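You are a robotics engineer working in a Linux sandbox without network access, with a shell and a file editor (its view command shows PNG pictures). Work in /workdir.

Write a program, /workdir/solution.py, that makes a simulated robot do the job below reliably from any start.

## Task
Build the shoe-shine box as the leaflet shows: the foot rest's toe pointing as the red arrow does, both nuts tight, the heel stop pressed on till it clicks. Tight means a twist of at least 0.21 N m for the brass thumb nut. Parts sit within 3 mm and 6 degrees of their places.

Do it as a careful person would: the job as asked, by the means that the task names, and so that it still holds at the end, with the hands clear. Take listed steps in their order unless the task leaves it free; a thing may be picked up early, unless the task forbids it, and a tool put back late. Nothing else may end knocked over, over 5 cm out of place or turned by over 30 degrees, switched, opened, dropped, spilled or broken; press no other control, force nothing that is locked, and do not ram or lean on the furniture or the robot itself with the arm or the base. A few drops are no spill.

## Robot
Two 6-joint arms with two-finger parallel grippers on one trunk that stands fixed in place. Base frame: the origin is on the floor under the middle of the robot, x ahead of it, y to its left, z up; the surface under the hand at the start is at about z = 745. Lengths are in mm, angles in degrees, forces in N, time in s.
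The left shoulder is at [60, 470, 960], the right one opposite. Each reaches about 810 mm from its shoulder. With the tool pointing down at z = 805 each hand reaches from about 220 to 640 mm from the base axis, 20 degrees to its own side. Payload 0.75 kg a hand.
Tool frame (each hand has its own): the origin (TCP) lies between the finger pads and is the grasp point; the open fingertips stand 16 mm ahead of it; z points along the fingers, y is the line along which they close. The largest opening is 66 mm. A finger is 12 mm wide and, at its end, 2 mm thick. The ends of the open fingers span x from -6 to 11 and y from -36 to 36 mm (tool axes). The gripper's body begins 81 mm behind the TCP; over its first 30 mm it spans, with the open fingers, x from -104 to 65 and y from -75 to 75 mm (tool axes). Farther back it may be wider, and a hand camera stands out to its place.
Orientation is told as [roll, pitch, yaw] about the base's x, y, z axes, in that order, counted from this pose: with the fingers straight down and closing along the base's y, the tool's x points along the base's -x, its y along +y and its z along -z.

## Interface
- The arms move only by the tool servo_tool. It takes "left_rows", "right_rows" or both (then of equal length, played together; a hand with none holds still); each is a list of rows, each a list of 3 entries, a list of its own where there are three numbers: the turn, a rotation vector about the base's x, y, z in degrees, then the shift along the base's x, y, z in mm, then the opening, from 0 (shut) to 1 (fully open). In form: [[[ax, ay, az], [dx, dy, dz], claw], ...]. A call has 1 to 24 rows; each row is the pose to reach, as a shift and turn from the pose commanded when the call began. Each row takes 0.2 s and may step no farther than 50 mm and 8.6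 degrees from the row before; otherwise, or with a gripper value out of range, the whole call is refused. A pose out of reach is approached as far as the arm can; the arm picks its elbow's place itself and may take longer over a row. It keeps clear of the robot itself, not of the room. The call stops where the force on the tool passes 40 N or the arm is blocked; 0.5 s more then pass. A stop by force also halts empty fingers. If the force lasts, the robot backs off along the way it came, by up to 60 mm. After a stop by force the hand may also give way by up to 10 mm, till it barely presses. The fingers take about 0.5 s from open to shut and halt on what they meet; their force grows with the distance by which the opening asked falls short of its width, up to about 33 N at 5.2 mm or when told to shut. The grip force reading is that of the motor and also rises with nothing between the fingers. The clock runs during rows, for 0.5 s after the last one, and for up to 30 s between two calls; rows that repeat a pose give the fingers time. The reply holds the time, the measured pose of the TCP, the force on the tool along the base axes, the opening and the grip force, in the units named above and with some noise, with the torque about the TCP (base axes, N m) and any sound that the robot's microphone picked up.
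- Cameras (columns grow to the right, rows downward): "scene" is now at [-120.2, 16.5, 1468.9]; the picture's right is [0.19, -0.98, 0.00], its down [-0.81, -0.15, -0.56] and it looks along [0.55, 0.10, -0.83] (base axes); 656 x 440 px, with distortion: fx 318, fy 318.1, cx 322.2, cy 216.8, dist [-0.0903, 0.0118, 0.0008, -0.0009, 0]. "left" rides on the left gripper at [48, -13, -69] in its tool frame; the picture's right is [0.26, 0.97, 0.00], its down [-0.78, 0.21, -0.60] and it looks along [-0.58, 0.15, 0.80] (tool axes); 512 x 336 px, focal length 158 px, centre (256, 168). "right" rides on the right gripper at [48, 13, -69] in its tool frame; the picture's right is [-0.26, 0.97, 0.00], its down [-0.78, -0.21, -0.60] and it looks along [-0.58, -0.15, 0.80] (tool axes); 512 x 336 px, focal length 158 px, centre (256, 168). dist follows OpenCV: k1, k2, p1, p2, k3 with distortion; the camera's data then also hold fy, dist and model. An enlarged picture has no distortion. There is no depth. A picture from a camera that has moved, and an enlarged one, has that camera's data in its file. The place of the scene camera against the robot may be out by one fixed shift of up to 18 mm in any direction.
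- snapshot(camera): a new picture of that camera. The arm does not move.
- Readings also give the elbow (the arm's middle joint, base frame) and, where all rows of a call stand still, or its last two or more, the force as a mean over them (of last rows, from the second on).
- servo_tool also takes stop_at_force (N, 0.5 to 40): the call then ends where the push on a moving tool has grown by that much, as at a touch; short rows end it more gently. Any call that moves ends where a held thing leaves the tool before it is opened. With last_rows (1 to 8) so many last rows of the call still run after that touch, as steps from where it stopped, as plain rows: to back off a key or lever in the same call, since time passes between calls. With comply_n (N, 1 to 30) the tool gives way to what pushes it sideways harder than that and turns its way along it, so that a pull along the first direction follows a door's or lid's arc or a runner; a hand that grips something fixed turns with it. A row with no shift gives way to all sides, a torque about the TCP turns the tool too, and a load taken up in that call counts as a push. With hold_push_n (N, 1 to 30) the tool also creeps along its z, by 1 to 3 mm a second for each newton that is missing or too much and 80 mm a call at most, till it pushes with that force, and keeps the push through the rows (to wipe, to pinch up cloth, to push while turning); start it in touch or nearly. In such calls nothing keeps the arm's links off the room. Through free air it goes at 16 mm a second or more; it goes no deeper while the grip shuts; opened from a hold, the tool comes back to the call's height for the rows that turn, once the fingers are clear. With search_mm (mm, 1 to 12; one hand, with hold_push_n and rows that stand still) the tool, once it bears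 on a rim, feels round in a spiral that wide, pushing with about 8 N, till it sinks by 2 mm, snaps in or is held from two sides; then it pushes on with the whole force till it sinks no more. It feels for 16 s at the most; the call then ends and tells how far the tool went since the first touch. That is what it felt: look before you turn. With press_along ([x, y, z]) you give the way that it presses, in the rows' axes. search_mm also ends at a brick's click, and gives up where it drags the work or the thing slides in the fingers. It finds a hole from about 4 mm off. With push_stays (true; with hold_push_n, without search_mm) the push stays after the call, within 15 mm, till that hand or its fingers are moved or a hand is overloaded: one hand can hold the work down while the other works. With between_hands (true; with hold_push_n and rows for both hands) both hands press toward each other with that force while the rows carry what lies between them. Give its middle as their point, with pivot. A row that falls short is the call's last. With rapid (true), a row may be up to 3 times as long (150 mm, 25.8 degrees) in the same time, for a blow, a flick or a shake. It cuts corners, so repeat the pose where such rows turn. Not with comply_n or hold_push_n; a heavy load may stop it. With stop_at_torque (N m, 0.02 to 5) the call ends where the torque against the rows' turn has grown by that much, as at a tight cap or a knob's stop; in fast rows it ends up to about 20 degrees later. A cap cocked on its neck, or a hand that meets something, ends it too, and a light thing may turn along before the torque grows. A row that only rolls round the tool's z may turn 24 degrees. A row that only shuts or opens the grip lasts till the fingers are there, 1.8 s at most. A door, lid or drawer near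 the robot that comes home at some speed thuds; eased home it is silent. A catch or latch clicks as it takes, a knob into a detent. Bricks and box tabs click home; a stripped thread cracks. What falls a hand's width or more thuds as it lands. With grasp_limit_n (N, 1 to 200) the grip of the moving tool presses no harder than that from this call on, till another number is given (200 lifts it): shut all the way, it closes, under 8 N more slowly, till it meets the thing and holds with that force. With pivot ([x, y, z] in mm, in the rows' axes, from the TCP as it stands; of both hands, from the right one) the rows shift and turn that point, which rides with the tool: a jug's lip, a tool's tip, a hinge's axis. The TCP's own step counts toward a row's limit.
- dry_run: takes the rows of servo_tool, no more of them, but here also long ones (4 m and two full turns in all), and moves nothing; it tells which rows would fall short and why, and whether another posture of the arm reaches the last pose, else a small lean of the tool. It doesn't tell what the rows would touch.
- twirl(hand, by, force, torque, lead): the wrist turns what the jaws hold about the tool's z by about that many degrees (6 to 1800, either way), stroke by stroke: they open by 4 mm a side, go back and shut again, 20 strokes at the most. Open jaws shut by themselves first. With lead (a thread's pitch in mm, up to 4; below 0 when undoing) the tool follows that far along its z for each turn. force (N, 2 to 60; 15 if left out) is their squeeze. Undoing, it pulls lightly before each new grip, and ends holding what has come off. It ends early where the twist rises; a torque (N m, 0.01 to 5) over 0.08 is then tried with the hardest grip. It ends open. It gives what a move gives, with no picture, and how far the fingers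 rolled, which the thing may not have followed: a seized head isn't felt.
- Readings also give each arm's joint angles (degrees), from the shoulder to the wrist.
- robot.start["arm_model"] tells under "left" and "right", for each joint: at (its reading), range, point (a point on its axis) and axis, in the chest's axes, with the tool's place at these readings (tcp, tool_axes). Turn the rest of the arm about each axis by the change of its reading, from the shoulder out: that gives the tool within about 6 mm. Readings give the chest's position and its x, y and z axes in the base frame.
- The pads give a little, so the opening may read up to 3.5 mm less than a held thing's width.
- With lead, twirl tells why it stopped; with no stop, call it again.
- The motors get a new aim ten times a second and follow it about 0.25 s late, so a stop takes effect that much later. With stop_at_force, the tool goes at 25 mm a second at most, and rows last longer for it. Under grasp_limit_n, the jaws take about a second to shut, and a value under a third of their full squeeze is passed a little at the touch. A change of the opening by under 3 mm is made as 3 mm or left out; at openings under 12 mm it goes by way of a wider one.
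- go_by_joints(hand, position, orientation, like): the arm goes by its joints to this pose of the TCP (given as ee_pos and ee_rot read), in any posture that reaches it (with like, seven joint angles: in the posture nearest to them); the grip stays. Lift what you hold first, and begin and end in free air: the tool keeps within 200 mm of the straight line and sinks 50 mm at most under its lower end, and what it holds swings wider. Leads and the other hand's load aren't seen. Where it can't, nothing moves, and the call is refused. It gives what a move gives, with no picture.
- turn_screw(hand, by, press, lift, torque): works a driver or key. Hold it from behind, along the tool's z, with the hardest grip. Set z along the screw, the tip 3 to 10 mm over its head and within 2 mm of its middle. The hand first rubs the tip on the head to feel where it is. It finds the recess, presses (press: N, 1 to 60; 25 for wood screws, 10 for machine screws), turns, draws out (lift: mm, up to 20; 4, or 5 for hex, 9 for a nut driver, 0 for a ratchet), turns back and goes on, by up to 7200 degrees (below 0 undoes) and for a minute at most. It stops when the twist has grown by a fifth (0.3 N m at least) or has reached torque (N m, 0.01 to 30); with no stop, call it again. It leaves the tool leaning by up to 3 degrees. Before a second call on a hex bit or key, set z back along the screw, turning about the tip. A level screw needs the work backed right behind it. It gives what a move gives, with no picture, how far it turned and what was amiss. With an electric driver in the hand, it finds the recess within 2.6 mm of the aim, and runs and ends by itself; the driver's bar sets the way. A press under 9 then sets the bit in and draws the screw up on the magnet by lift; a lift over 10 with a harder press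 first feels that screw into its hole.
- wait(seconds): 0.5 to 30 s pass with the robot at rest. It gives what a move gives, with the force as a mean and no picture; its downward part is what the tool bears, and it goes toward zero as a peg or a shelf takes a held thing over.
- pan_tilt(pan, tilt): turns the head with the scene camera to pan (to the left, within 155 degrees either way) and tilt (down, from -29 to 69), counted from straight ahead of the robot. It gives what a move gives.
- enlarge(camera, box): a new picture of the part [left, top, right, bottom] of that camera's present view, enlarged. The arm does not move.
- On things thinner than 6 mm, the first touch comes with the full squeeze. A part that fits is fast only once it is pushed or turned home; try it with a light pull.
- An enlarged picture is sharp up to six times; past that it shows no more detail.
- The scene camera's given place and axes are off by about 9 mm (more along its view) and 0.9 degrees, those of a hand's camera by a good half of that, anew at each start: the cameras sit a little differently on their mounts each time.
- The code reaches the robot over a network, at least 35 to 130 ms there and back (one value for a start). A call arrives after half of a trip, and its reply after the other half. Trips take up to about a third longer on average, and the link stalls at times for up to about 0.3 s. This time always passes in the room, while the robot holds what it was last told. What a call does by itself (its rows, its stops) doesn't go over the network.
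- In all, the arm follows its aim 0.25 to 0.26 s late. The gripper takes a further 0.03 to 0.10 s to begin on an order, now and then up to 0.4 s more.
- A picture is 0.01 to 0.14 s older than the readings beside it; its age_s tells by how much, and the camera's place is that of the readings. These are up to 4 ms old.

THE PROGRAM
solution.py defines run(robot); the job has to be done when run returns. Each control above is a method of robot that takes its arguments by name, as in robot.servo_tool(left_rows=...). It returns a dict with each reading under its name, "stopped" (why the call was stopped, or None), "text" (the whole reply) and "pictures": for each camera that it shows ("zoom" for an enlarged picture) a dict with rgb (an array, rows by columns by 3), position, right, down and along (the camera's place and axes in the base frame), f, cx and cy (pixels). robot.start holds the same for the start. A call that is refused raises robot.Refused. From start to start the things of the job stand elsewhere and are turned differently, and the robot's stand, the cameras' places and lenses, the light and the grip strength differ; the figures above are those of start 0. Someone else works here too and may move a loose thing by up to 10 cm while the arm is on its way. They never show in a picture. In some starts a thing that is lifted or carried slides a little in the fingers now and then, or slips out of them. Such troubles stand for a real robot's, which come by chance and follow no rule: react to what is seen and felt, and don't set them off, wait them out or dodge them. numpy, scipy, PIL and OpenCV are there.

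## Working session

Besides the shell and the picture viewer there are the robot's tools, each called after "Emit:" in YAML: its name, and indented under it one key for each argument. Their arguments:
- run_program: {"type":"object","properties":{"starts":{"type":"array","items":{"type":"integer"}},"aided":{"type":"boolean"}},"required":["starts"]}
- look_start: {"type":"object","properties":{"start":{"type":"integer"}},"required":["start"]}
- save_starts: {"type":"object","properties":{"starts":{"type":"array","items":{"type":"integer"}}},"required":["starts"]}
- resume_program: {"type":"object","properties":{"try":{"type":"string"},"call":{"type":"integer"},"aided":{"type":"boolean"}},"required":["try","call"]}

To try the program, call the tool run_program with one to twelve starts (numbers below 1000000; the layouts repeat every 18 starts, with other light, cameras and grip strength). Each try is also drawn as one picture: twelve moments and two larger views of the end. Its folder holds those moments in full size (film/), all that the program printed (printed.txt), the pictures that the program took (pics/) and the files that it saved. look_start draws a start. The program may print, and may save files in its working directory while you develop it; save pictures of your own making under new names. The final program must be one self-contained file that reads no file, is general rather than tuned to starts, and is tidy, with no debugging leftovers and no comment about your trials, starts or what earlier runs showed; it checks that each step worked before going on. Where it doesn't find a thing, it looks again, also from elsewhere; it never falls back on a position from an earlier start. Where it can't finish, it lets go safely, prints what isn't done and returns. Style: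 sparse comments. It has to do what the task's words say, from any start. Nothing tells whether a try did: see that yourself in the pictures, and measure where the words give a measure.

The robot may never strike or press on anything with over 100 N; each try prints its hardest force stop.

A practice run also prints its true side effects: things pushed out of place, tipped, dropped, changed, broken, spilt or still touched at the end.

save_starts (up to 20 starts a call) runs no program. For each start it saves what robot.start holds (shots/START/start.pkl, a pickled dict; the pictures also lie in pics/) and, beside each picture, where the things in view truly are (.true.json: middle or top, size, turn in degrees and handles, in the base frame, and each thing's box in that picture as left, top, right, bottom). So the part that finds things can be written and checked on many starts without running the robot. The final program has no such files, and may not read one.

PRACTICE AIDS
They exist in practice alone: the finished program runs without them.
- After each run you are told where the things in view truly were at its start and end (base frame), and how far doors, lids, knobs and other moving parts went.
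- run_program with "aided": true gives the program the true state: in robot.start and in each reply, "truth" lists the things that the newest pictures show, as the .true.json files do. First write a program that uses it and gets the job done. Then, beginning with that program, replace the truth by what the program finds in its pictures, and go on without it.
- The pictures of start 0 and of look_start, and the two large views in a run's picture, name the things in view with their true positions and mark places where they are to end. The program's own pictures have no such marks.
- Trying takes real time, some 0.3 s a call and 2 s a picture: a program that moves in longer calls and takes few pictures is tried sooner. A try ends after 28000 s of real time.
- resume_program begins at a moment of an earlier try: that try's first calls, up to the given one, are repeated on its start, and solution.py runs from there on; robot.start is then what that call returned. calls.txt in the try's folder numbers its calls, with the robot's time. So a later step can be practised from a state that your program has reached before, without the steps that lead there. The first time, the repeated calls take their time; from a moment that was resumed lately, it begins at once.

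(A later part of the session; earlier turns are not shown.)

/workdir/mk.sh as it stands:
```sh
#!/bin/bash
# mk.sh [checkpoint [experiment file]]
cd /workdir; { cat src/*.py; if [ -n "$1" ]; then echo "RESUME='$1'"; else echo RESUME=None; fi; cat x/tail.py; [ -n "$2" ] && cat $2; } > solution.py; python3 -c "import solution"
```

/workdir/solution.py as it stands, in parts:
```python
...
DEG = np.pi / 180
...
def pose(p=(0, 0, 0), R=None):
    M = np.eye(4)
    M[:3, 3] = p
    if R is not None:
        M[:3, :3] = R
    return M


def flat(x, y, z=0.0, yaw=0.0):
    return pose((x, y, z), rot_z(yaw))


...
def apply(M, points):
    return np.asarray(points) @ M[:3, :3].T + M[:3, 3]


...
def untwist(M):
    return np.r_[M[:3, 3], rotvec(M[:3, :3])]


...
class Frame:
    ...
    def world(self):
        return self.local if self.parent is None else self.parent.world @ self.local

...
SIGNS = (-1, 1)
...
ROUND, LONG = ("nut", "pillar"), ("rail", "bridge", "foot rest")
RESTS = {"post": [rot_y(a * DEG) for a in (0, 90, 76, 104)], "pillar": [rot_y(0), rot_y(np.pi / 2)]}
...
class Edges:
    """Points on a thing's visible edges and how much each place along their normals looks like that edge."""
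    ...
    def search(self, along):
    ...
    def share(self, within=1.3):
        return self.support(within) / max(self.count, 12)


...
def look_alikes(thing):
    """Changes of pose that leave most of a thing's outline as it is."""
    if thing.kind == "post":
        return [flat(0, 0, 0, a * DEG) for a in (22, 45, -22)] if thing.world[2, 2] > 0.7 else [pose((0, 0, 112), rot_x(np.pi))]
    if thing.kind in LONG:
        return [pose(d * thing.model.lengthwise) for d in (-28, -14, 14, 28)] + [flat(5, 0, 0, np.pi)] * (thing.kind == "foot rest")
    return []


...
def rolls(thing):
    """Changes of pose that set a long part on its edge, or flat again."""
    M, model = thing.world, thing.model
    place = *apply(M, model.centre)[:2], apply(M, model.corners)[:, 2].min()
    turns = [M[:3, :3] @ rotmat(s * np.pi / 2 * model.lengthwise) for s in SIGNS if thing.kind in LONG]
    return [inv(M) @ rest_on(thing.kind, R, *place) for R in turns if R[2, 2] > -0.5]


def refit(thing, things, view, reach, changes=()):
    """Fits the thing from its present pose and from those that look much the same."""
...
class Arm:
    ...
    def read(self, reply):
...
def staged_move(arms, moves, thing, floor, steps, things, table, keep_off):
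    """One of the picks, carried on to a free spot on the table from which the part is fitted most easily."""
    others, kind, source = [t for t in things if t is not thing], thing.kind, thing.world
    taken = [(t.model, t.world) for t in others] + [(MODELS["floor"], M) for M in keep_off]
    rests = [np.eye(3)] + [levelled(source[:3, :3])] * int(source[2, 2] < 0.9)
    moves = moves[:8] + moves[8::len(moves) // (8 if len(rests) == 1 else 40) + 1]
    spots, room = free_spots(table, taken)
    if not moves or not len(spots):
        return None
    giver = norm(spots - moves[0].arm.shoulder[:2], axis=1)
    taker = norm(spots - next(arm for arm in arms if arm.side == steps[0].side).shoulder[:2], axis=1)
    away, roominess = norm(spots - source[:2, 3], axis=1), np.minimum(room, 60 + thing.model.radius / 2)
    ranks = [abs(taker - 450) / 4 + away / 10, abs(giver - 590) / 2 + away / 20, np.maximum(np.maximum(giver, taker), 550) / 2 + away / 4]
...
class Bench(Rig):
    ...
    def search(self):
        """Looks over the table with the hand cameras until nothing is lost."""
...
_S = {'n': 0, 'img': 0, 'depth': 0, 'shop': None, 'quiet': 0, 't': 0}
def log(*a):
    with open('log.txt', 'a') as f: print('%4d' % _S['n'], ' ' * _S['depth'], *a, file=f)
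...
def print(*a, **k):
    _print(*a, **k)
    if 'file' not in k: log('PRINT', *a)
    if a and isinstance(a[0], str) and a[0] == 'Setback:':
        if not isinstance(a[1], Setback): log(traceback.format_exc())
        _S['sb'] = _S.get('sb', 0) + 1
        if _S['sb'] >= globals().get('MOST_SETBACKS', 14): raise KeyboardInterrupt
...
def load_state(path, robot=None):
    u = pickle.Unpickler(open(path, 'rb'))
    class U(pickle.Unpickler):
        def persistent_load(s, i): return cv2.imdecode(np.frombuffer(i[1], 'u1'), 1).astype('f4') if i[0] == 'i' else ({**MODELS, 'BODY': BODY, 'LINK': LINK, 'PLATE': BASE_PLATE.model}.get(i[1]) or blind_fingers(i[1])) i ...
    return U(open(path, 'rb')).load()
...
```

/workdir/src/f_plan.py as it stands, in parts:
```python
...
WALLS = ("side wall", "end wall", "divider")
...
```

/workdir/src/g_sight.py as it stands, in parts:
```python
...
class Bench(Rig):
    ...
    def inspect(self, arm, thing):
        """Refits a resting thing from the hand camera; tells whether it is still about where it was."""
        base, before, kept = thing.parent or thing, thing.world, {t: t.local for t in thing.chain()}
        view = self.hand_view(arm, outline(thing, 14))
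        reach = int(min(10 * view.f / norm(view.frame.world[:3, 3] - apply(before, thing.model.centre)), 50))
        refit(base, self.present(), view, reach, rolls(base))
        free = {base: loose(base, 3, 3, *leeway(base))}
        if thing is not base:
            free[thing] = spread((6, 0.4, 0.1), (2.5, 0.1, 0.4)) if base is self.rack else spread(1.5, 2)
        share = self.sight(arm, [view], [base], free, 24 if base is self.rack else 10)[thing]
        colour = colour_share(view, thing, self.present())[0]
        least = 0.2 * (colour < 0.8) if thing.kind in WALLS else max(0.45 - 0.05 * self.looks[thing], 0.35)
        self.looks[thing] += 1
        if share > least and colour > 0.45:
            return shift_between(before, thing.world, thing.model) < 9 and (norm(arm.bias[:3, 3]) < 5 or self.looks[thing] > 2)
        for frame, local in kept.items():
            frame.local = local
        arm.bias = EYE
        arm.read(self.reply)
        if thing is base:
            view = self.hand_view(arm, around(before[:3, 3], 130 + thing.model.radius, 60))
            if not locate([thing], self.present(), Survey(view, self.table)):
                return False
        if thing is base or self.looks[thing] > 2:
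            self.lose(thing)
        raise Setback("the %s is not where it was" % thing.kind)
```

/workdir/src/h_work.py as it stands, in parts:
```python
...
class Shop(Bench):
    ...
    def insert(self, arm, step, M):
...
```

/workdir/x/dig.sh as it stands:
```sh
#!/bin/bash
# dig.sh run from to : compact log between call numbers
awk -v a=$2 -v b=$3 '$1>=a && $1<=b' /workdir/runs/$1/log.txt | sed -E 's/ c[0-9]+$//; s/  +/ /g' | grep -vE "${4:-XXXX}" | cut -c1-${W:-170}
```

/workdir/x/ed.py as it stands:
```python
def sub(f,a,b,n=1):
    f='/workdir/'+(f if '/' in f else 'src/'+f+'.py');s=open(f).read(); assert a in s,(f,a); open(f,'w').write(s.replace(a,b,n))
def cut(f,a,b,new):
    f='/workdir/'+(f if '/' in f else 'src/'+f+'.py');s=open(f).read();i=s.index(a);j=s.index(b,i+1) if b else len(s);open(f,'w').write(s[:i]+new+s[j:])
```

View /workdir/v/a.png

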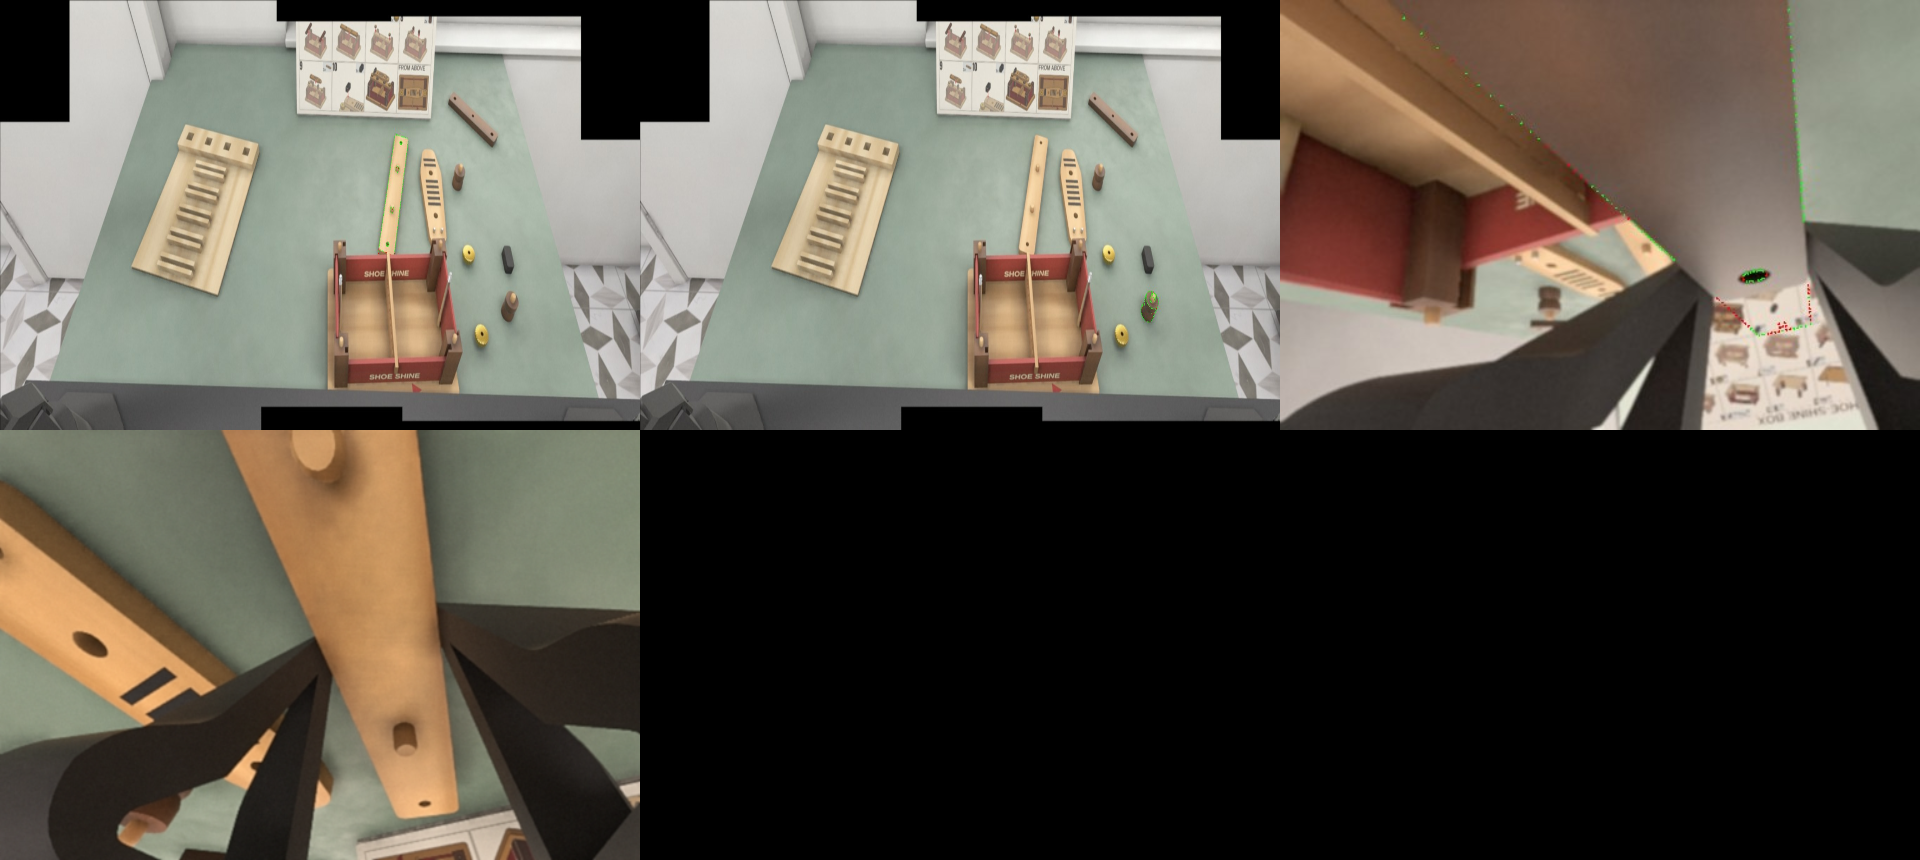

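```bash
cd /workdir; cat x/tail.py
```

```text
# ======== DEV TAIL
import os, pickle, time, traceback, sys
np.set_printoptions(precision=2, suppress=True, linewidth=200)
DUMP = True
_U6 = np.array([1, 1, 1, DEG, DEG, DEG])
_S = {'n': 0, 'img': 0, 'depth': 0, 'shop': None, 'quiet': 0, 't': 0}
def log(*a):
    with open('log.txt', 'a') as f: print('%4d' % _S['n'], ' ' * _S['depth'], *a, file=f)
def p6(M): return '[%s]' % ' '.join('%.1f' % v for v in untwist(M) / _U6)
def pf(M): return '(%.1f %.1f %.1f y%.1f t%.1f)' % (*M[:3, 3], yaw_of(M) / DEG, acos(abs(M[2, 2])) / DEG)
class _Robot:
    def __init__(s, r): s.r, s.start, s.Refused = r, r.start, r.Refused
    def __getattr__(s, k):
        f = getattr(s.r, k)
        def g(*a, **kw):
            _S['n'] += 1
            rep = f(*a, **kw)
            with open('replies.txt', 'a') as o: print(_S['n'], k, {x: y for x, y in kw.items() if 'rows' not in x}, rep.get('text'), file=o)
            if rep.get('stopped'): log('STOPPED', k, rep['stopped'])
            for line in (rep.get('text') or '').split('\n'):
                if any(w in line.lower() for w in ('sound', 'heard', 'click', 'thud')): log('SOUND', line[:150])
            _S['t'] = rep.get('time', _S['t'])
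            if rep.get('truth') and rep.get('pictures'): _S['truth'] = rep['truth']
            return rep
        return g
def _draw(v, es):
    o = (255 * (np.clip(v.rgb[:, :, ::-1], 0, 255) / 255) ** .7).astype('u1').copy()
    for e in es:
        if e.view is v and e.count:
            for u, k in zip(e.uv, (e.weight * np.exp(-.5 * (e.offset / 1.3) ** 2)).max(1)):
                cv2.circle(o, tuple(np.round(u * 16).astype(int)), 6, (0, 255, 0) if k > .3 else (0, 0, 255), -1, cv2.LINE_8, 4)
    return o
_fit = fit
def fit(pairs, free, things=(), reach=None, rounds=(6, 4)):
    before = {f: f.local for f in free}
    if DUMP and not _S['quiet'] and len(free) > 1:
        os.makedirs('dump', exist_ok=True); _P(open('dump/%03d.pkl' % (_S['img'] + 1), 'wb')).dump((pairs, free, list(things), reach))
    es, cov = _fit(pairs, free, things, reach, rounds)
    if not _S['quiet']:
        _S['img'] += 1; os.makedirs('ov', exist_ok=True)
        views = list(dict.fromkeys(v for v, _ in pairs))
        for k, v in enumerate(views): cv2.imwrite('ov/%03d_%d.jpg' % (_S['img'], k), _draw(v, es), [1, 88])
        sh = {}
        for e in es: sh.setdefault(e.thing, []).append(e)
        log('fit#%d' % _S['img'], ' '.join('%s:%.2f/%d' % ((t.kind or 'x')[:4], sum(e.support() for e in x) / max(sum(e.count for e in x), 1), sum(e.count for e in x)) for t, x in list(sh.items()) if sum(e.count for e in x) > 30),
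            '|', ' '.join('%s%s' % ((f.kind or 'T')[:4], p6(inv(before[f]) @ f.local)) for f in list(free)[:3]))
    return es, cov
def _hush(f):
    def g(*a, **k):
        _S['quiet'] += 1
        try: return f(*a, **k)
        finally: _S['quiet'] -= 1
    return g
locate = _hush(locate); refit = _hush(refit)
def truth(self, point, *names):
    self.scene_picture(around(point, 60, 30))
    for t in _S.get('truth', []):
        if any(n in t['name'] for n in names): log('TRUE', {k: v for k, v in t.items() if k not in ('box', 'size')})
def _short(x):
    if isinstance(x, Arm): return x.name[0].upper()
    if isinstance(x, Frame): return '%s%s' % (x.kind, pf(x.world))
    if isinstance(x, Grasp): return 'g' + pf(x.pose)
    if isinstance(x, Step): return x.kind
    if isinstance(x, np.ndarray) and x.shape == (4, 4): return pf(x)
    if isinstance(x, (bool, np.bool_, str, int, type(None))): return str(x)
    if isinstance(x, float): return '%.2f' % x
    return '.'
def _wrap(cls, name):
    f = getattr(cls, name)
    def g(self, *a, **k):
        log(name, *map(_short, a), 't%.0f c%.0f' % (_S['t'], time.process_time())); _S['depth'] += 1
        try:
            r = f(self, *a, **k)
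            if isinstance(r, (bool, np.bool_, float)): log('->', _short(r))
            return r
        finally: _S['depth'] -= 1
    setattr(cls, name, g)
for _n in 'calibrate_mounts first_survey calibrate_joints inspect approach pick put insert verify carry bring_floor let_go thread_in ease_on seat tighten press_heel recover trace_slip set_aside lose reset search resurvey rake make_room go_on_with park centre_on twist_home reach_to_touch'.split():
    if hasattr(Job, _n): _wrap(Job, _n)
_print = print
def print(*a, **k):
    _print(*a, **k)
    if 'file' not in k: log('PRINT', *a)
    if a and isinstance(a[0], str) and a[0] == 'Setback:':
        if not isinstance(a[1], Setback): log(traceback.format_exc())
        _S['sb'] = _S.get('sb', 0) + 1
        if _S['sb'] >= globals().get('MOST_SETBACKS', 14): raise KeyboardInterrupt
_straight = Rig.straight
def _straight2(self, arm, M, *a, **k):
    _straight(self, arm, M, *a, **k)
    W = arm.tool.world; P = np.eye(4) if arm.held is None else arm.held.local
    log('  mv', 'miss', (W @ P)[:3, 3] - (M @ P)[:3, 3], rotvec(W[:3, :3] @ M[:3, :3].T) / DEG, 'F', arm.force, 'w', arm.width)
Rig.straight = _straight2
def _after(name):
    f = getattr(Rig, name)
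    def g(self, arm, *a, **k):
        f(self, arm, *a, **k); log('  ' + name, arm.name[0], '%.0f' % (a[0] / DEG if name == 'roll' else a[1][-1]), 'twist %.2f' % arm.twist, 'F', arm.force, self.other(arm).force, 'w', arm.width, pf(inv(self.floor.world) @ arm.tool.world @ pose(TIP, DOWN)))
    setattr(Rig, name, g)
_after('roll'); _after('lean')
_send = Rig.send
def _send2(self, aims, **k):
    d = {a.name: dict(n=_S['n'] + 1, aim0=a.aim.copy(), r0=a.reading.copy(), track=np.array(t), slack=a.slack.copy(), play=a.play.copy(), off=a.offsets.copy(), held=a.held and a.held.kind, opening=a.opening, k=k) for a, t in aims.items()}
    try: _send(self, aims, **k)
    finally:
        for a in aims: d[a.name].update(r1=a.reading.copy(), F=a.force, w=a.width)
        with open('moves.pkl', 'ab') as f: pickle.dump(d, f)
Rig.send = _send2
_align = Shop.align
def _align2(self, arm, goal, *a, **k):
    r = _align(self, arm, goal, *a, **k); log('  off', p6(inv(goal) @ inv(self.floor.world) @ arm.held.world)); return r
Shop.align = _align2
_hh = Shop.move_heel
def _hh2(self, arm, M, a, b):
    r = _hh(self, arm, M, a, b); log('  heel aim', b, 'miss', r[0], 'toe %.1f' % r[1]); return r
Shop.move_heel = _hh2
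_verify = Job.verify
def _verify2(self, arm, thing, step, M):
    sight = self.sight
    def spy(*a, **k):
        r = sight(*a, **k); C = pose(thing.model.centre); log('  PLACED', thing.kind, p6(inv(M @ C) @ thing.local @ C), '%.2f' % r[thing]); return r
    self.sight = spy
    try: _verify(self, arm, thing, step, M)
    finally: del self.sight
    if step.part is None: log('  NOT ACCEPTED')
Job.verify = _verify2
class _P(pickle.Pickler):
    def persistent_id(s, o):
        if isinstance(o, Model): return ('m', ([k for k, m in {**MODELS, 'BODY': BODY, 'LINK': LINK, 'PLATE': BASE_PLATE.model}.items() if m is o] or [round(2 * o.solids[1][:, 1].min())])[0])
        if isinstance(o, np.ndarray) and o.ndim == 3 and o.size > 1e5: return ('i', cv2.imencode('.jpg', o.round().astype('u1'), [1, 98, cv2.IMWRITE_JPEG_SAMPLING_FACTOR, cv2.IMWRITE_JPEG_SAMPLING_FACTOR_444])[1].tobytes())
        if o is EYE: return ('c', 'EYE')
        if isinstance(o, _Robot): return ('r', 0)
        if isinstance(o, type) and globals().get(o.__name__) is o and o.__name__ in ('View', 'Frame', 'Arm', 'Job', 'Grasp', 'Step', 'Move', 'Gate'): return ('c', o.__name__)
    def reducer_override(s, o):
        if type(o) in (View, Frame, Arm, Job, Step): return object.__new__, (type(o),), o.__dict__
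        if type(o) in (Grasp, Gate, Move): return type(o), tuple(o)
        return NotImplemented
def load_state(path, robot=None):
    u = pickle.Unpickler(open(path, 'rb'))
    class U(pickle.Unpickler):
        def persistent_load(s, i): return cv2.imdecode(np.frombuffer(i[1], 'u1'), 1).astype('f4') if i[0] == 'i' else ({**MODELS, 'BODY': BODY, 'LINK': LINK, 'PLATE': BASE_PLATE.model}.get(i[1]) or blind_fingers(i[1])) if i[0] == 'm' else robot if i[0] == 'r' else globals()[i[1]]
    return U(open(path, 'rb')).load()
def _checkpoint(self, extra=None):
    os.makedirs('ck', exist_ok=True); rep = self.reply; self.reply = {k: v for k, v in rep.items() if k != 'pictures'}
    _P(open('ck/%d.pkl' % _S['n'], 'wb')).dump((self, _S['n'], extra or _S.get('extra'))); self.reply = rep; log('CK')
_advance = Job.advance
def _advance2(self):
    if self.ready: _checkpoint(self)
    return _advance(self)
Job.advance = _advance2
def run(robot):
    r = _Robot(robot); _S['t'] = 0
    try:
        if RESUME:
            shop, _S['n'], extra = min((load_state('/workdir/' + p, r) for p in RESUME.split(',')), key=lambda s: abs(s[0].reply['time'] - robot.start.get('time', 0)))
            for k, v in dict(clicked=False, ready=True, surveyed=False, shunned=[], site_pose=shop.floor.world, setbacks=0).items(): shop.__dict__.setdefault(k, v)
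            for a in shop.arms: a.__dict__.setdefault('adrift', False); a.__dict__.setdefault('target', None)
            for g, g2 in zip(shop.steps, leaflet_steps()):
                for s, s2 in zip(g, g2): s.proud = s2.proud; s.__dict__.setdefault('done', s.part is not None)
            if 'left_ee_pos' in robot.start: shop.take(robot.start)
            _S['shop'] = shop
            if 'experiment' in globals(): return experiment(shop, extra)
        else: shop = _S['shop'] = Job(r)
        shop.build(); shop.finish()
    except (Exception, KeyboardInterrupt) as e:
        log(traceback.format_exc()); print('EXC', repr(e))
    _print('placed', sum(s.done for g in _S['shop'].steps for s in g), 'of 18')
    log('END t%.0f c%.0f' % (_S['t'], time.process_time()))
```

```bash
cd /workdir; python3 - <<'E'
import sys; sys.path.insert(0,'/workdir')
import cv2, glob, numpy as np
R='/workdir/runs/036_start2026/'
fs=[R+'ov/%d_0.jpg'%n for n in (351,352,353)]+[R+'ov/361_%d.jpg'%n for n in range(3)]
ims=[cv2.resize(cv2.imread(f),(600,400)) for f in fs][:6]
cv2.imwrite('v/a.png',np.vstack([np.hstack(ims[:3]),np.hstack(ims[3:])]))
E
W=200 x/dig.sh 036_start2026 1018 1052 "CK|-> (True|False)|mv miss" | head -50
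```

```text
1018 fit#700 floo:0.41/54 divi:0.43/130 side:0.62/97 end :0.36/208 post:0.64/205 post:0.10/60 post:0.24/121 | T[-0.1 6.2 -0.9 0.6 -0.1 0.2]
1018 fit#701 | T[0.0 0.0 0.0 -0.0 -0.0 -0.0]
1018 fit#702 floo:0.38/84 divi:0.56/185 side:0.46/184 end :0.36/208 end :0.35/70 rail:0.21/406 post:0.67/178 post:0.11/63 post:0.28/252 | T[0.2 0.3 -0.9 -0.0 -0.2 -0.1] rail[-0.0 0.5 -0.5 1.2 0.3 0.1]
1018 fit#703 rail:0.20/406 | rail[0.1 -0.0 -0.0 0.0 -0.1 0.1]
1018 fit#704 rail:0.21/395 | rail[0.1 3.5 0.1 -0.1 0.1 0.2]
1018 fit#705 rail:0.22/396 | rail[0.0 2.7 -0.0 0.0 0.1 0.0]
1018 fit#706 floo:0.39/90 divi:0.56/184 side:0.47/183 end :0.36/208 end :0.35/71 rail:0.22/396 post:0.67/181 post:0.10/63 post:0.28/257 | T[0.4 0.3 -1.0 -0.1 -0.2 -0.2] rail[0.1 1.7 0.1 -0.1 -0.1 0.1]
1018 off [-0.4 3.8 -3.2 1.4 0.1 0.7]
1018 PRINT Setback: the rail doesn't go in
1018 recover t1822
1020 resurvey t1830
1020 park L t1830
1022 park R t1837
1030 fit#707 floo:0.59/204 divi:0.42/157 side:0.75/274 side:0.67/236 end :0.36/186 end :0.61/154 post:0.58/220 post:0.68/192 post:0.64/206 post:0.56/175 | floo[-1.0 -2.1 -0.3 -0.0 0.0 0.6]
1030 fit#708 rack:0.70/265 | rack[-1.4 -0.9 0.1 0.1 0.1 -0.1]
1030 fit#709 brid:0.93/198 | brid[-1.0 -1.1 -0.0 -0.0 0.0 0.0]
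1030 fit#710 foot:0.92/237 | foot[0.1 -0.0 0.1 -0.0 -0.0 -0.0]
1030 fit#711 rail:0.94/197 | rail[-0.0 0.0 0.0 0.0 0.0 0.0]
1030 fit#712 pill:0.84/106 | pill[-0.0 -0.1 -0.0 -0.0 0.0 -1.6]
1030 fit#713 pill:0.81/89 | pill[-0.1 -0.0 -0.0 -0.0 0.0 0.8]
1030 fit#714 nut:0.78/104 | nut[-1.1 -0.4 -0.0 -0.0 -0.0 -1.0]
1030 fit#715 nut:0.81/91 | nut[-0.0 -0.1 0.0 -0.0 -0.0 3.4]
1030 fit#716 heel:0.92/61 | heel[-0.2 0.3 0.0 0.0 -0.0 -1.1]
1030 search t1846
1030 go_on_with R t1846
1030 set_aside R t1846
1030 put R (268.2 -498.4 825.0 y76.6 t90.0) t1846
1032 fit#717 rail:0.41/87 | rail[-0.1 -0.3 0.5 -0.7 -0.2 -0.1]
1032 fit#718 rail:0.37/74 | rail[-0.5 0.2 -0.3 9.1 0.0 1.4]
1032 fit#719 rail:0.26/109 | rail[-0.7 -7.1 -0.8 9.8 0.8 1.6]
1034 let_go R t1859
1037 rake rail(268.7 -499.1 825.0 y76.2 t90.0) . t1862
1037 approach R rail(268.7 -499.1 825.0 y76.2 t90.0) g(0.4 89.0 31.0 y-95.7 t90.0) t1862
1038 inspect R rail(268.7 -499.1 825.0 y76.2 t90.0) t1866
1039 fit#720 rail:0.01/94 | T[0.0 -0.0 0.0 0.0 0.0 -0.0] rail[0.2 -0.0 -0.0 -0.0 -0.3 -0.0]
1040 approach R rail(366.4 -522.4 745.0 y76.1 t0.0) g(0.0 -4.0 20.5 y0.0 t0.0) t1866
1041 inspect R rail(366.4 -522.4 745.0 y76.1 t0.0) t1870
1042 fit#721 rail:0.90/247 | T[-0.0 -0.0 0.5 -0.0 -0.1 -0.0] rail[0.0 0.1 0.1 0.0 0.0 -0.0]
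1042 pick R rail(366.4 -522.6 746.0 y76.0 t0.0) g(0.0 -4.0 20.5 y0.0 t0.0) t1870
1049 fit#722 rail:0.88/212 | rail[-0.1 -0.1 -0.1 -0.1 -0.1 -0.2]
1049 insert R rail (112.0 0.0 105.0 y180.0 t0.0) t1880
```

View /workdir/v/a.png

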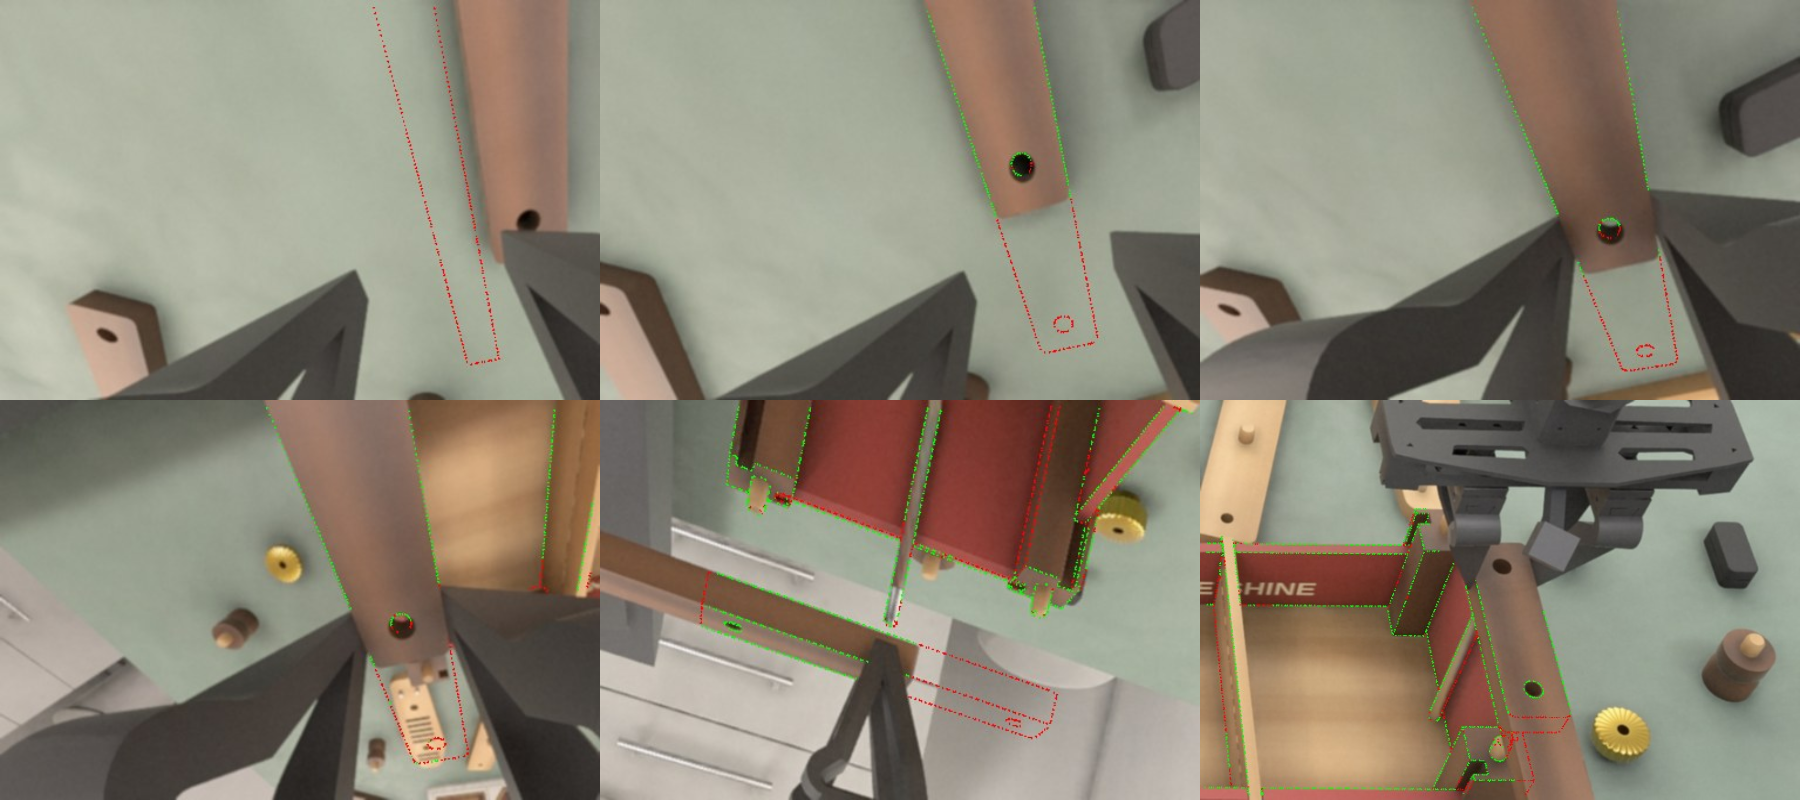

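```bash
cd /workdir; export OMP_NUM_THREADS=1 OPENBLAS_NUM_THREADS=1; python3 - <<'E'
import sys; sys.path.insert(0,'x')
from ed import *
sub('d_find', "return [pose(d * thing.model.lengthwise) for d in (-28, -14, 14, 28)] + [flat(5, 0, 0, np.pi)] * (thing.kind == \"foot rest\")",
 "shifts = [pose(s * d * thing.model.lengthwise) for d in (14, 28, 45, 66, 90) for s in SIGNS]\n        return shifts + [flat(5, 0, 0, np.pi)] * (thing.kind == \"foot rest\")")
sub('f_plan', "int(source[2, 2] < 0.9)", "int(kind in RESTS and source[2, 2] < 0.9)")
E
./mk.sh; cat > x/t_long.py <<'E'
import sys, glob, re, time; sys.path.insert(0,'/workdir')
import solution as S
from solution import *
S._S['quiet']=1
for run in sys.argv[1:]:
    L=open('/workdir/runs/%s/log.txt'%run).read().split('\n')
    for i,l in enumerate(L):
        m=re.search(r'inspect \w (rail|bridge|foot rest)',l)
        if not m: continue
        m2=re.search(r'fit#(\d+) (.{0,40})',L[i+1])
        if not m2: continue
        try: pairs,free,things,reach=load_state('/workdir/runs/%s/dump/%03d.pkl'%(run,int(m2[1])))
        except Exception as e: continue
        view=pairs[0][0]
        th=[t for t in free if t.kind in LONG and t.parent is None]
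        if not th: continue
        th=th[0]; b=th.world; t0=time.time()
        reach = int(min(10 * view.f / norm(view.frame.world[:3, 3] - apply(b, th.model.centre)), 50))
        refit(th,things,view,reach,rolls(th))
        d=untwist(inv(b)@th.world)
        print(run[-4:],m2[1],m2[2].split('|')[0],'->',np.round(d[:3],1),np.round(d[3:]/DEG),'%.2f'%Edges(view,th,things,4).share(),'%.1fs'%(time.time()-t0), '<<<' if norm(d[:3])>4 else '')
E
cd /tmp; (python3 /workdir/x/t_long.py 036_start2026 036_start2029 036_start2030 036_start2031 032_start2016 032_start2017 > /tmp/a.txt 2>&1 &); python3 /workdir/x/t_long.py 032_start2018 032_start2021 033_start2022 033_start2023 033_start2025 035_start2024 > /tmp/b.txt 2>&1; sleep 8; cat /tmp/a.txt /tmp/b.txt
```

```text
2026 330 brid:0.89/251  -> [-0.3  0.   0.3] [-0. -0. -0.] 0.89 1.1s 
2026 351 rail:0.04/190  -> [-0.  90.4 -2.8] [-1.  0. -0.] 0.04 0.8s <<<
2026 352 rail:0.43/247  -> [ 0.2 64.8  0.5] [-0.  0. -0.] 0.88 1.0s <<<
2026 720 rail:0.01/94  -> [ 0.8 90.  -0.1] [-0. -6.  0.] 0.04 0.6s <<<
2026 721 rail:0.90/247  -> [0.  0.1 0.4] [ 0.  0. -0.] 0.88 0.9s 
2026 750 rail:0.90/266  -> [-0.   0.1  0.5] [-0. -0. -0.] 0.88 0.9s 
2026 776 brid:0.90/256  -> [ 0.  -0.   0.2] [-0. -0.  0.] 0.88 1.1s 
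2026 932 foot:0.90/238  -> [-0.  -0.   0.4] [0. 0. 0.] 0.88 1.4s 
2029 59 brid:0.92/250  -> [-0.1  0.   0.2] [-0. -0. -0.] 0.91 1.1s 
2029 332 rail:0.06/245  -> [-11.2 -84.5   0.5] [ 0. -0. -1.] 0.22 1.1s <<<
2029 333 rail:0.88/225  -> [0.  0.2 0.2] [-0. -0. -0.] 0.88 0.9s 
2029 371 rail:0.85/195  -> [0.  0.4 0.3] [0. 0. 0.] 0.84 0.8s 
2029 409 brid:0.85/269  -> [ 0.   0.  -0.2] [ 0.  0. -0.] 0.86 1.1s 
2029 552 foot:0.86/289  -> [-0.1  0.   0.4] [-0.  0. -0.] 0.85 1.4s 
2029 557 foot:0.88/325  -> [-0.1  0.   0.4] [-0.  0. -0.] 0.88 1.4s 
2030 320 rail:0.81/249  -> [0.  0.  0.2] [-0. -0. -0.] 0.79 1.0s 
2030 346 rail:0.83/241  -> [0.  0.1 0.1] [-0. -0. -0.] 0.82 1.0s 
2030 369 brid:0.87/278  -> [-0.1  0.  -0.2] [-0. -0.  0.] 0.86 1.0s 
2030 499 foot:0.90/336  -> [ 0.  -0.   0.3] [ 0.  0. -0.] 0.90 1.4s 
2031 323 rail:0.87/246  -> [-0.  -0.  -0.1] [ 0.  0. -0.] 0.86 0.9s 
2031 335 rail:0.88/336  -> [-0.  -0.1 -0.1] [0. 0. 0.] 0.88 1.0s 
2031 361 rail:0.87/242  -> [-0.  -0.2 -0.2] [ 0. -0.  0.] 0.86 0.9s 
2031 387 brid:0.91/241  -> [-0.1  0.  -0.1] [-0. -0.  0.] 0.90 1.1s 
2031 519 foot:0.87/276  -> [-0.1  0.   0.1] [-0.  0. -0.] 0.86 1.1s 
2016 274 brid:0.88/272  -> [-0.5  0.  -0.2] [ 0. -0.  0.] 0.90 1.0s 
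2016 299 rail:0.88/248  -> [ 0.  -0.1  0.1] [ 0.  0. -0.] 0.87 1.0s 
2016 311 rail:0.87/248  -> [0.  0.  0.1] [-0.  0. -0.] 0.87 0.9s 
2016 334 rail:0.89/243  -> [0.  0.1 0.1] [-0.  0. -0.] 0.88 1.1s 
2016 360 brid:0.89/272  -> [-0.  -0.   0.1] [-0.  0. -0.] 0.90 1.1s 
2016 500 foot:0.87/220  -> [ 0.2 -0.   0.4] [-0.  0.  0.] 0.87 1.2s 
2016 503 foot:0.94/260  -> [-0.   0.   0.3] [-0.  0. -0.] 0.93 0.9s 
2017 282 brid:0.81/290  -> [ 0.1 -0.   0.1] [-0.  0.  0.] 0.80 0.7s 
2017 307 rail:0.89/248  -> [0.  0.2 0.4] [-0.  0.  0.] 0.88 0.6s 
2017 330 rail:0.83/247  -> [0.  0.2 0.5] [-0.  0. -0.] 0.80 0.6s 
2017 341 rail:0.83/249  -> [0.  0.1 0.4] [-0.  0. -0.] 0.81 0.5s 
2017 385 brid:0.72/279  -> [ 0.  0. -0.] [ 0.  0. -0.] 0.71 0.6s 
2017 533 foot:0.89/336  -> [ 0.  -0.   0.3] [ 0. -0. -0.] 0.89 0.8s 
2018 282 brid:0.74/256  -> [-0.2  0.  -0. ] [ 0. -0.  0.] 0.73 1.1s 
2018 303 rail:0.88/242  -> [0.  0.1 0.4] [-0.  0. -0.] 0.87 0.9s 
2018 326 rail:0.87/237  -> [0.  0.2 0.4] [ 0.  0. -0.] 0.86 1.0s 
2018 358 brid:0.79/257  -> [ 0.  -0.   0.1] [ 0. -0. -0.] 0.78 1.0s 
2018 503 foot:0.83/241  -> [ 0.1 -0.1  0.5] [ 0.  0. -0.] 0.83 1.4s 
2021 291 rail:0.87/246  -> [ 0.  -0.   0.1] [ 0. -0. -0.] 0.85 0.9s 
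2021 314 rail:0.85/248  -> [0. 0. 0.] [-0.  0.  0.] 0.83 0.9s 
2021 349 brid:0.88/279  -> [ 0.  -0.   0.1] [-0.  0. -0.] 0.88 1.0s 
2021 491 foot:0.80/245  -> [-0.3  0.   0.4] [ 0.  0. -0.] 0.80 1.2s 
2022 340 rail:0.87/247  -> [0.  0.1 0.2] [-0.  0.  0.] 0.86 1.1s 
2022 363 rail:0.89/247  -> [0.  0.2 0.3] [-0.  0. -0.] 0.88 0.8s 
2022 395 brid:0.85/278  -> [-0.1 -0.  -0.1] [ 0.  0. -0.] 0.87 1.1s 
2022 523 foot:0.92/258  -> [-0.   0.   0.3] [-0. -0.  0.] 0.92 1.4s 
2023 357 rail:0.91/245  -> [-0.  -0.1 -0.2] [0. 0. 0.] 0.89 1.0s 
2023 380 rail:0.88/264  -> [ 0.  -0.  -0.2] [-0.  0.  0.] 0.88 0.8s 
2023 424 brid:0.54/279  -> [-33.8  -0.   -0. ] [ 0. -0.  0.] 0.81 1.0s <<<
2023 425 brid:0.45/268  -> [-33.4   0.   -0. ] [ 0. -0.  0.] 0.80 1.0s <<<
2023 434 brid:0.78/274  -> [ 0.  -0.  -0.2] [0. 0. 0.] 0.79 1.1s 
2023 587 foot:0.87/344  -> [0.  0.  0.1] [ 0. -0. -0.] 0.87 1.4s 
2025 278 brid:0.82/288  -> [-0.2  0.  -0.3] [-0.  0.  0.] 0.82 1.1s 
2025 303 rail:0.88/246  -> [-0.  -0.  -0.1] [ 0. -0.  0.] 0.87 0.9s 
2025 326 rail:0.90/231  -> [-0.  0. -0.] [-0. -0.  0.] 0.89 1.0s 
2025 391 brid:0.87/283  -> [-0.   0.  -0.1] [-0.  0.  0.] 0.87 0.9s 
2025 520 foot:0.92/252  -> [-0.   0.   0.1] [-0.  0. -0.] 0.92 1.5s 
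2024 12 rail:0.31/259  -> [13.   1.2 14.4] [ -0. -90.  -0.] 0.79 0.8s <<<
2024 13 rail:0.21/252  -> [-0.2 -0.1 14.1] [ 0. 90. -0.] 0.29 0.9s <<<
2024 14 rail:0.08/344  -> [ -0.  -86.7  -0.1] [ 0.  0. -0.] 0.06 0.9s <<<
2024 15 rail:0.55/323  -> [ 0.4 16.   0. ] [-0.  0.  0.] 0.63 0.8s <<<
2024 16 rail:0.88/191  -> [ 0.   0.1 -0. ] [ 0. -0.  0.] 0.87 0.9s 
2024 26 rail:0.88/339  -> [-0.  -0.1 -0.3] [ 0.  0. -0.] 0.86 0.9s 
```

```bash
cd /workdir; export OMP_NUM_THREADS=1 OPENBLAS_NUM_THREADS=1; python3 - <<'E'
import sys; sys.path.insert(0,'x')
from ed import *
sub('g_sight', """        least = 0.2 * (colour < 0.8) if thing.kind in WALLS else max(0.45 - 0.05 * self.looks[thing], 0.35)
""", """        strict = 0.62 if thing is base and thing.kind in LONG else 0.45
        least = 0.2 * (colour < 0.8) if thing.kind in WALLS else max(strict * 0.88 ** self.looks[thing], 0.35)
""")
E
cat src/*.py > /tmp/final.py; python3 - <<'E'
import re, ast, collections
s=open('/tmp/final.py').read()
t=ast.parse(s)
names=collections.Counter(re.findall(r'[A-Za-z_]\w*',s))
print('once:',[n for n in {x.name for x in ast.walk(t) if isinstance(x,(ast.FunctionDef,ast.ClassDef))}|{x.id for x in ast.walk(t) if isinstance(x,ast.Name) and isinstance(x.ctx,ast.Store)}|{x.attr for x in ast.walk(t) if isinstance(x,ast.Attribute) and isinstance(x.ctx,ast.Store)}|{a.asname or a.name for x in ast.walk(t) if isinstance(x,(ast.Import,ast.ImportFrom)) for a in x.names} if names[n]<2])
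for f in ast.walk(t):
    if isinstance(f,ast.FunctionDef):
        st={x.id for x in ast.walk(f) if isinstance(x,ast.Name) and isinstance(x.ctx,ast.Store)}|{a.arg for a in f.args.args}
        ld={x.id for x in ast.walk(f) if isinstance(x,ast.Name) and isinstance(x.ctx,ast.Load)}
        u=st-ld-{'_','self'}
        if u: print(f.name,u)
L=s.split('\n'); print(len(L), collections.Counter(len(l)//10*10 for l in L if len(l)>120))
for i,l in enumerate(L):
    if len(l)>140: print(i+1,len(l),l.strip()[:170])
E
grep -n "#" /tmp/final.py
```

```text
once: ['run', 'faces', 'index']
2355 Counter({120: 59, 130: 22, 140: 11, 150: 2})
968 141 if all(self.clearance(q, self.opening, things, load, 19) > 18 for q in across[len(across) // 2::-1] + across[len(across) // 2:]):
1043 156 aims.append(arm.aim_for(q, 0) + share * (arm.band(q) * arm.play[:, 1] + size * TREMOR) * (1 - 2 * (2 * n // BEATS % 2)) * [1, 1, -1, -1, 1, -1])
1077 143 self.take(self.robot.go_by_joints(hand=arm.name, position=M[:3, 3].tolist(), orientation=orientation.tolist(), like=like.tolist()))
1170 144 "heel stop": [((0, 0, 10), a, w, tilts, (a == 0) / 3, tilts is not some) for a, w in ((90, 17.8), (0, 37.6)) for tilts in ((0,), some)]}
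1238 144 return cheapest(Move(m.cost + 0.7 * (m.arm.side != step.side) + 1.5 * effort(m.arm, floor @ M @ m.grasp.pose, step.gates[0].height + HOVER),
1372 146 gap(blind_fingers(26), inv(M) @ rod_grasp(arm, M, *h), t.model, t.local, 4) > 3 for t in fitted for M in (poses[0], poses[-1]))][:12])
1738 145 if (HAND_FOCUS * abs(p[:, :2]) < p[:, 2:] * HAND_SIZE / 2).all() and arm.clearance(q, arm.opening, obstacles, None, 13) > 12:
1887 141 zone = np.vstack([apply(M, box(*zip(model.low - 22, np.minimum(model.high, (999, 999, 40)) + 12), 0)[0]), around(M[:3, 3], 60, -30)])
2226 151 crowd = [t for t in self.present() if t.kind in KIT and t.parent is None and any(gap(self.floor.model, M, t.model, t.world) < 0 for M in room)]
23:# ---------------------------------------------------------------- geometry
203:# ---------------------------------------------------------------- the kit (origin: middle of the underside)
257:# Per material: mean tone, its scatter, and how the hues go with each other and with brightness.
279:# ---------------------------------------------------------------- fitting models to pictures
495:# ---------------------------------------------------------------- finding things on the table
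760:# ---------------------------------------------------------------- the arms
797:        # Per joint: what the gravity model leaves over and a factor on the friction band, with their covariance.
1107:# ---------------------------------------------------------------- planning
1425:# ---------------------------------------------------------------- knowing where things are
1687:# ---------------------------------------------------------------- handling
2178:# ---------------------------------------------------------------- the job
```

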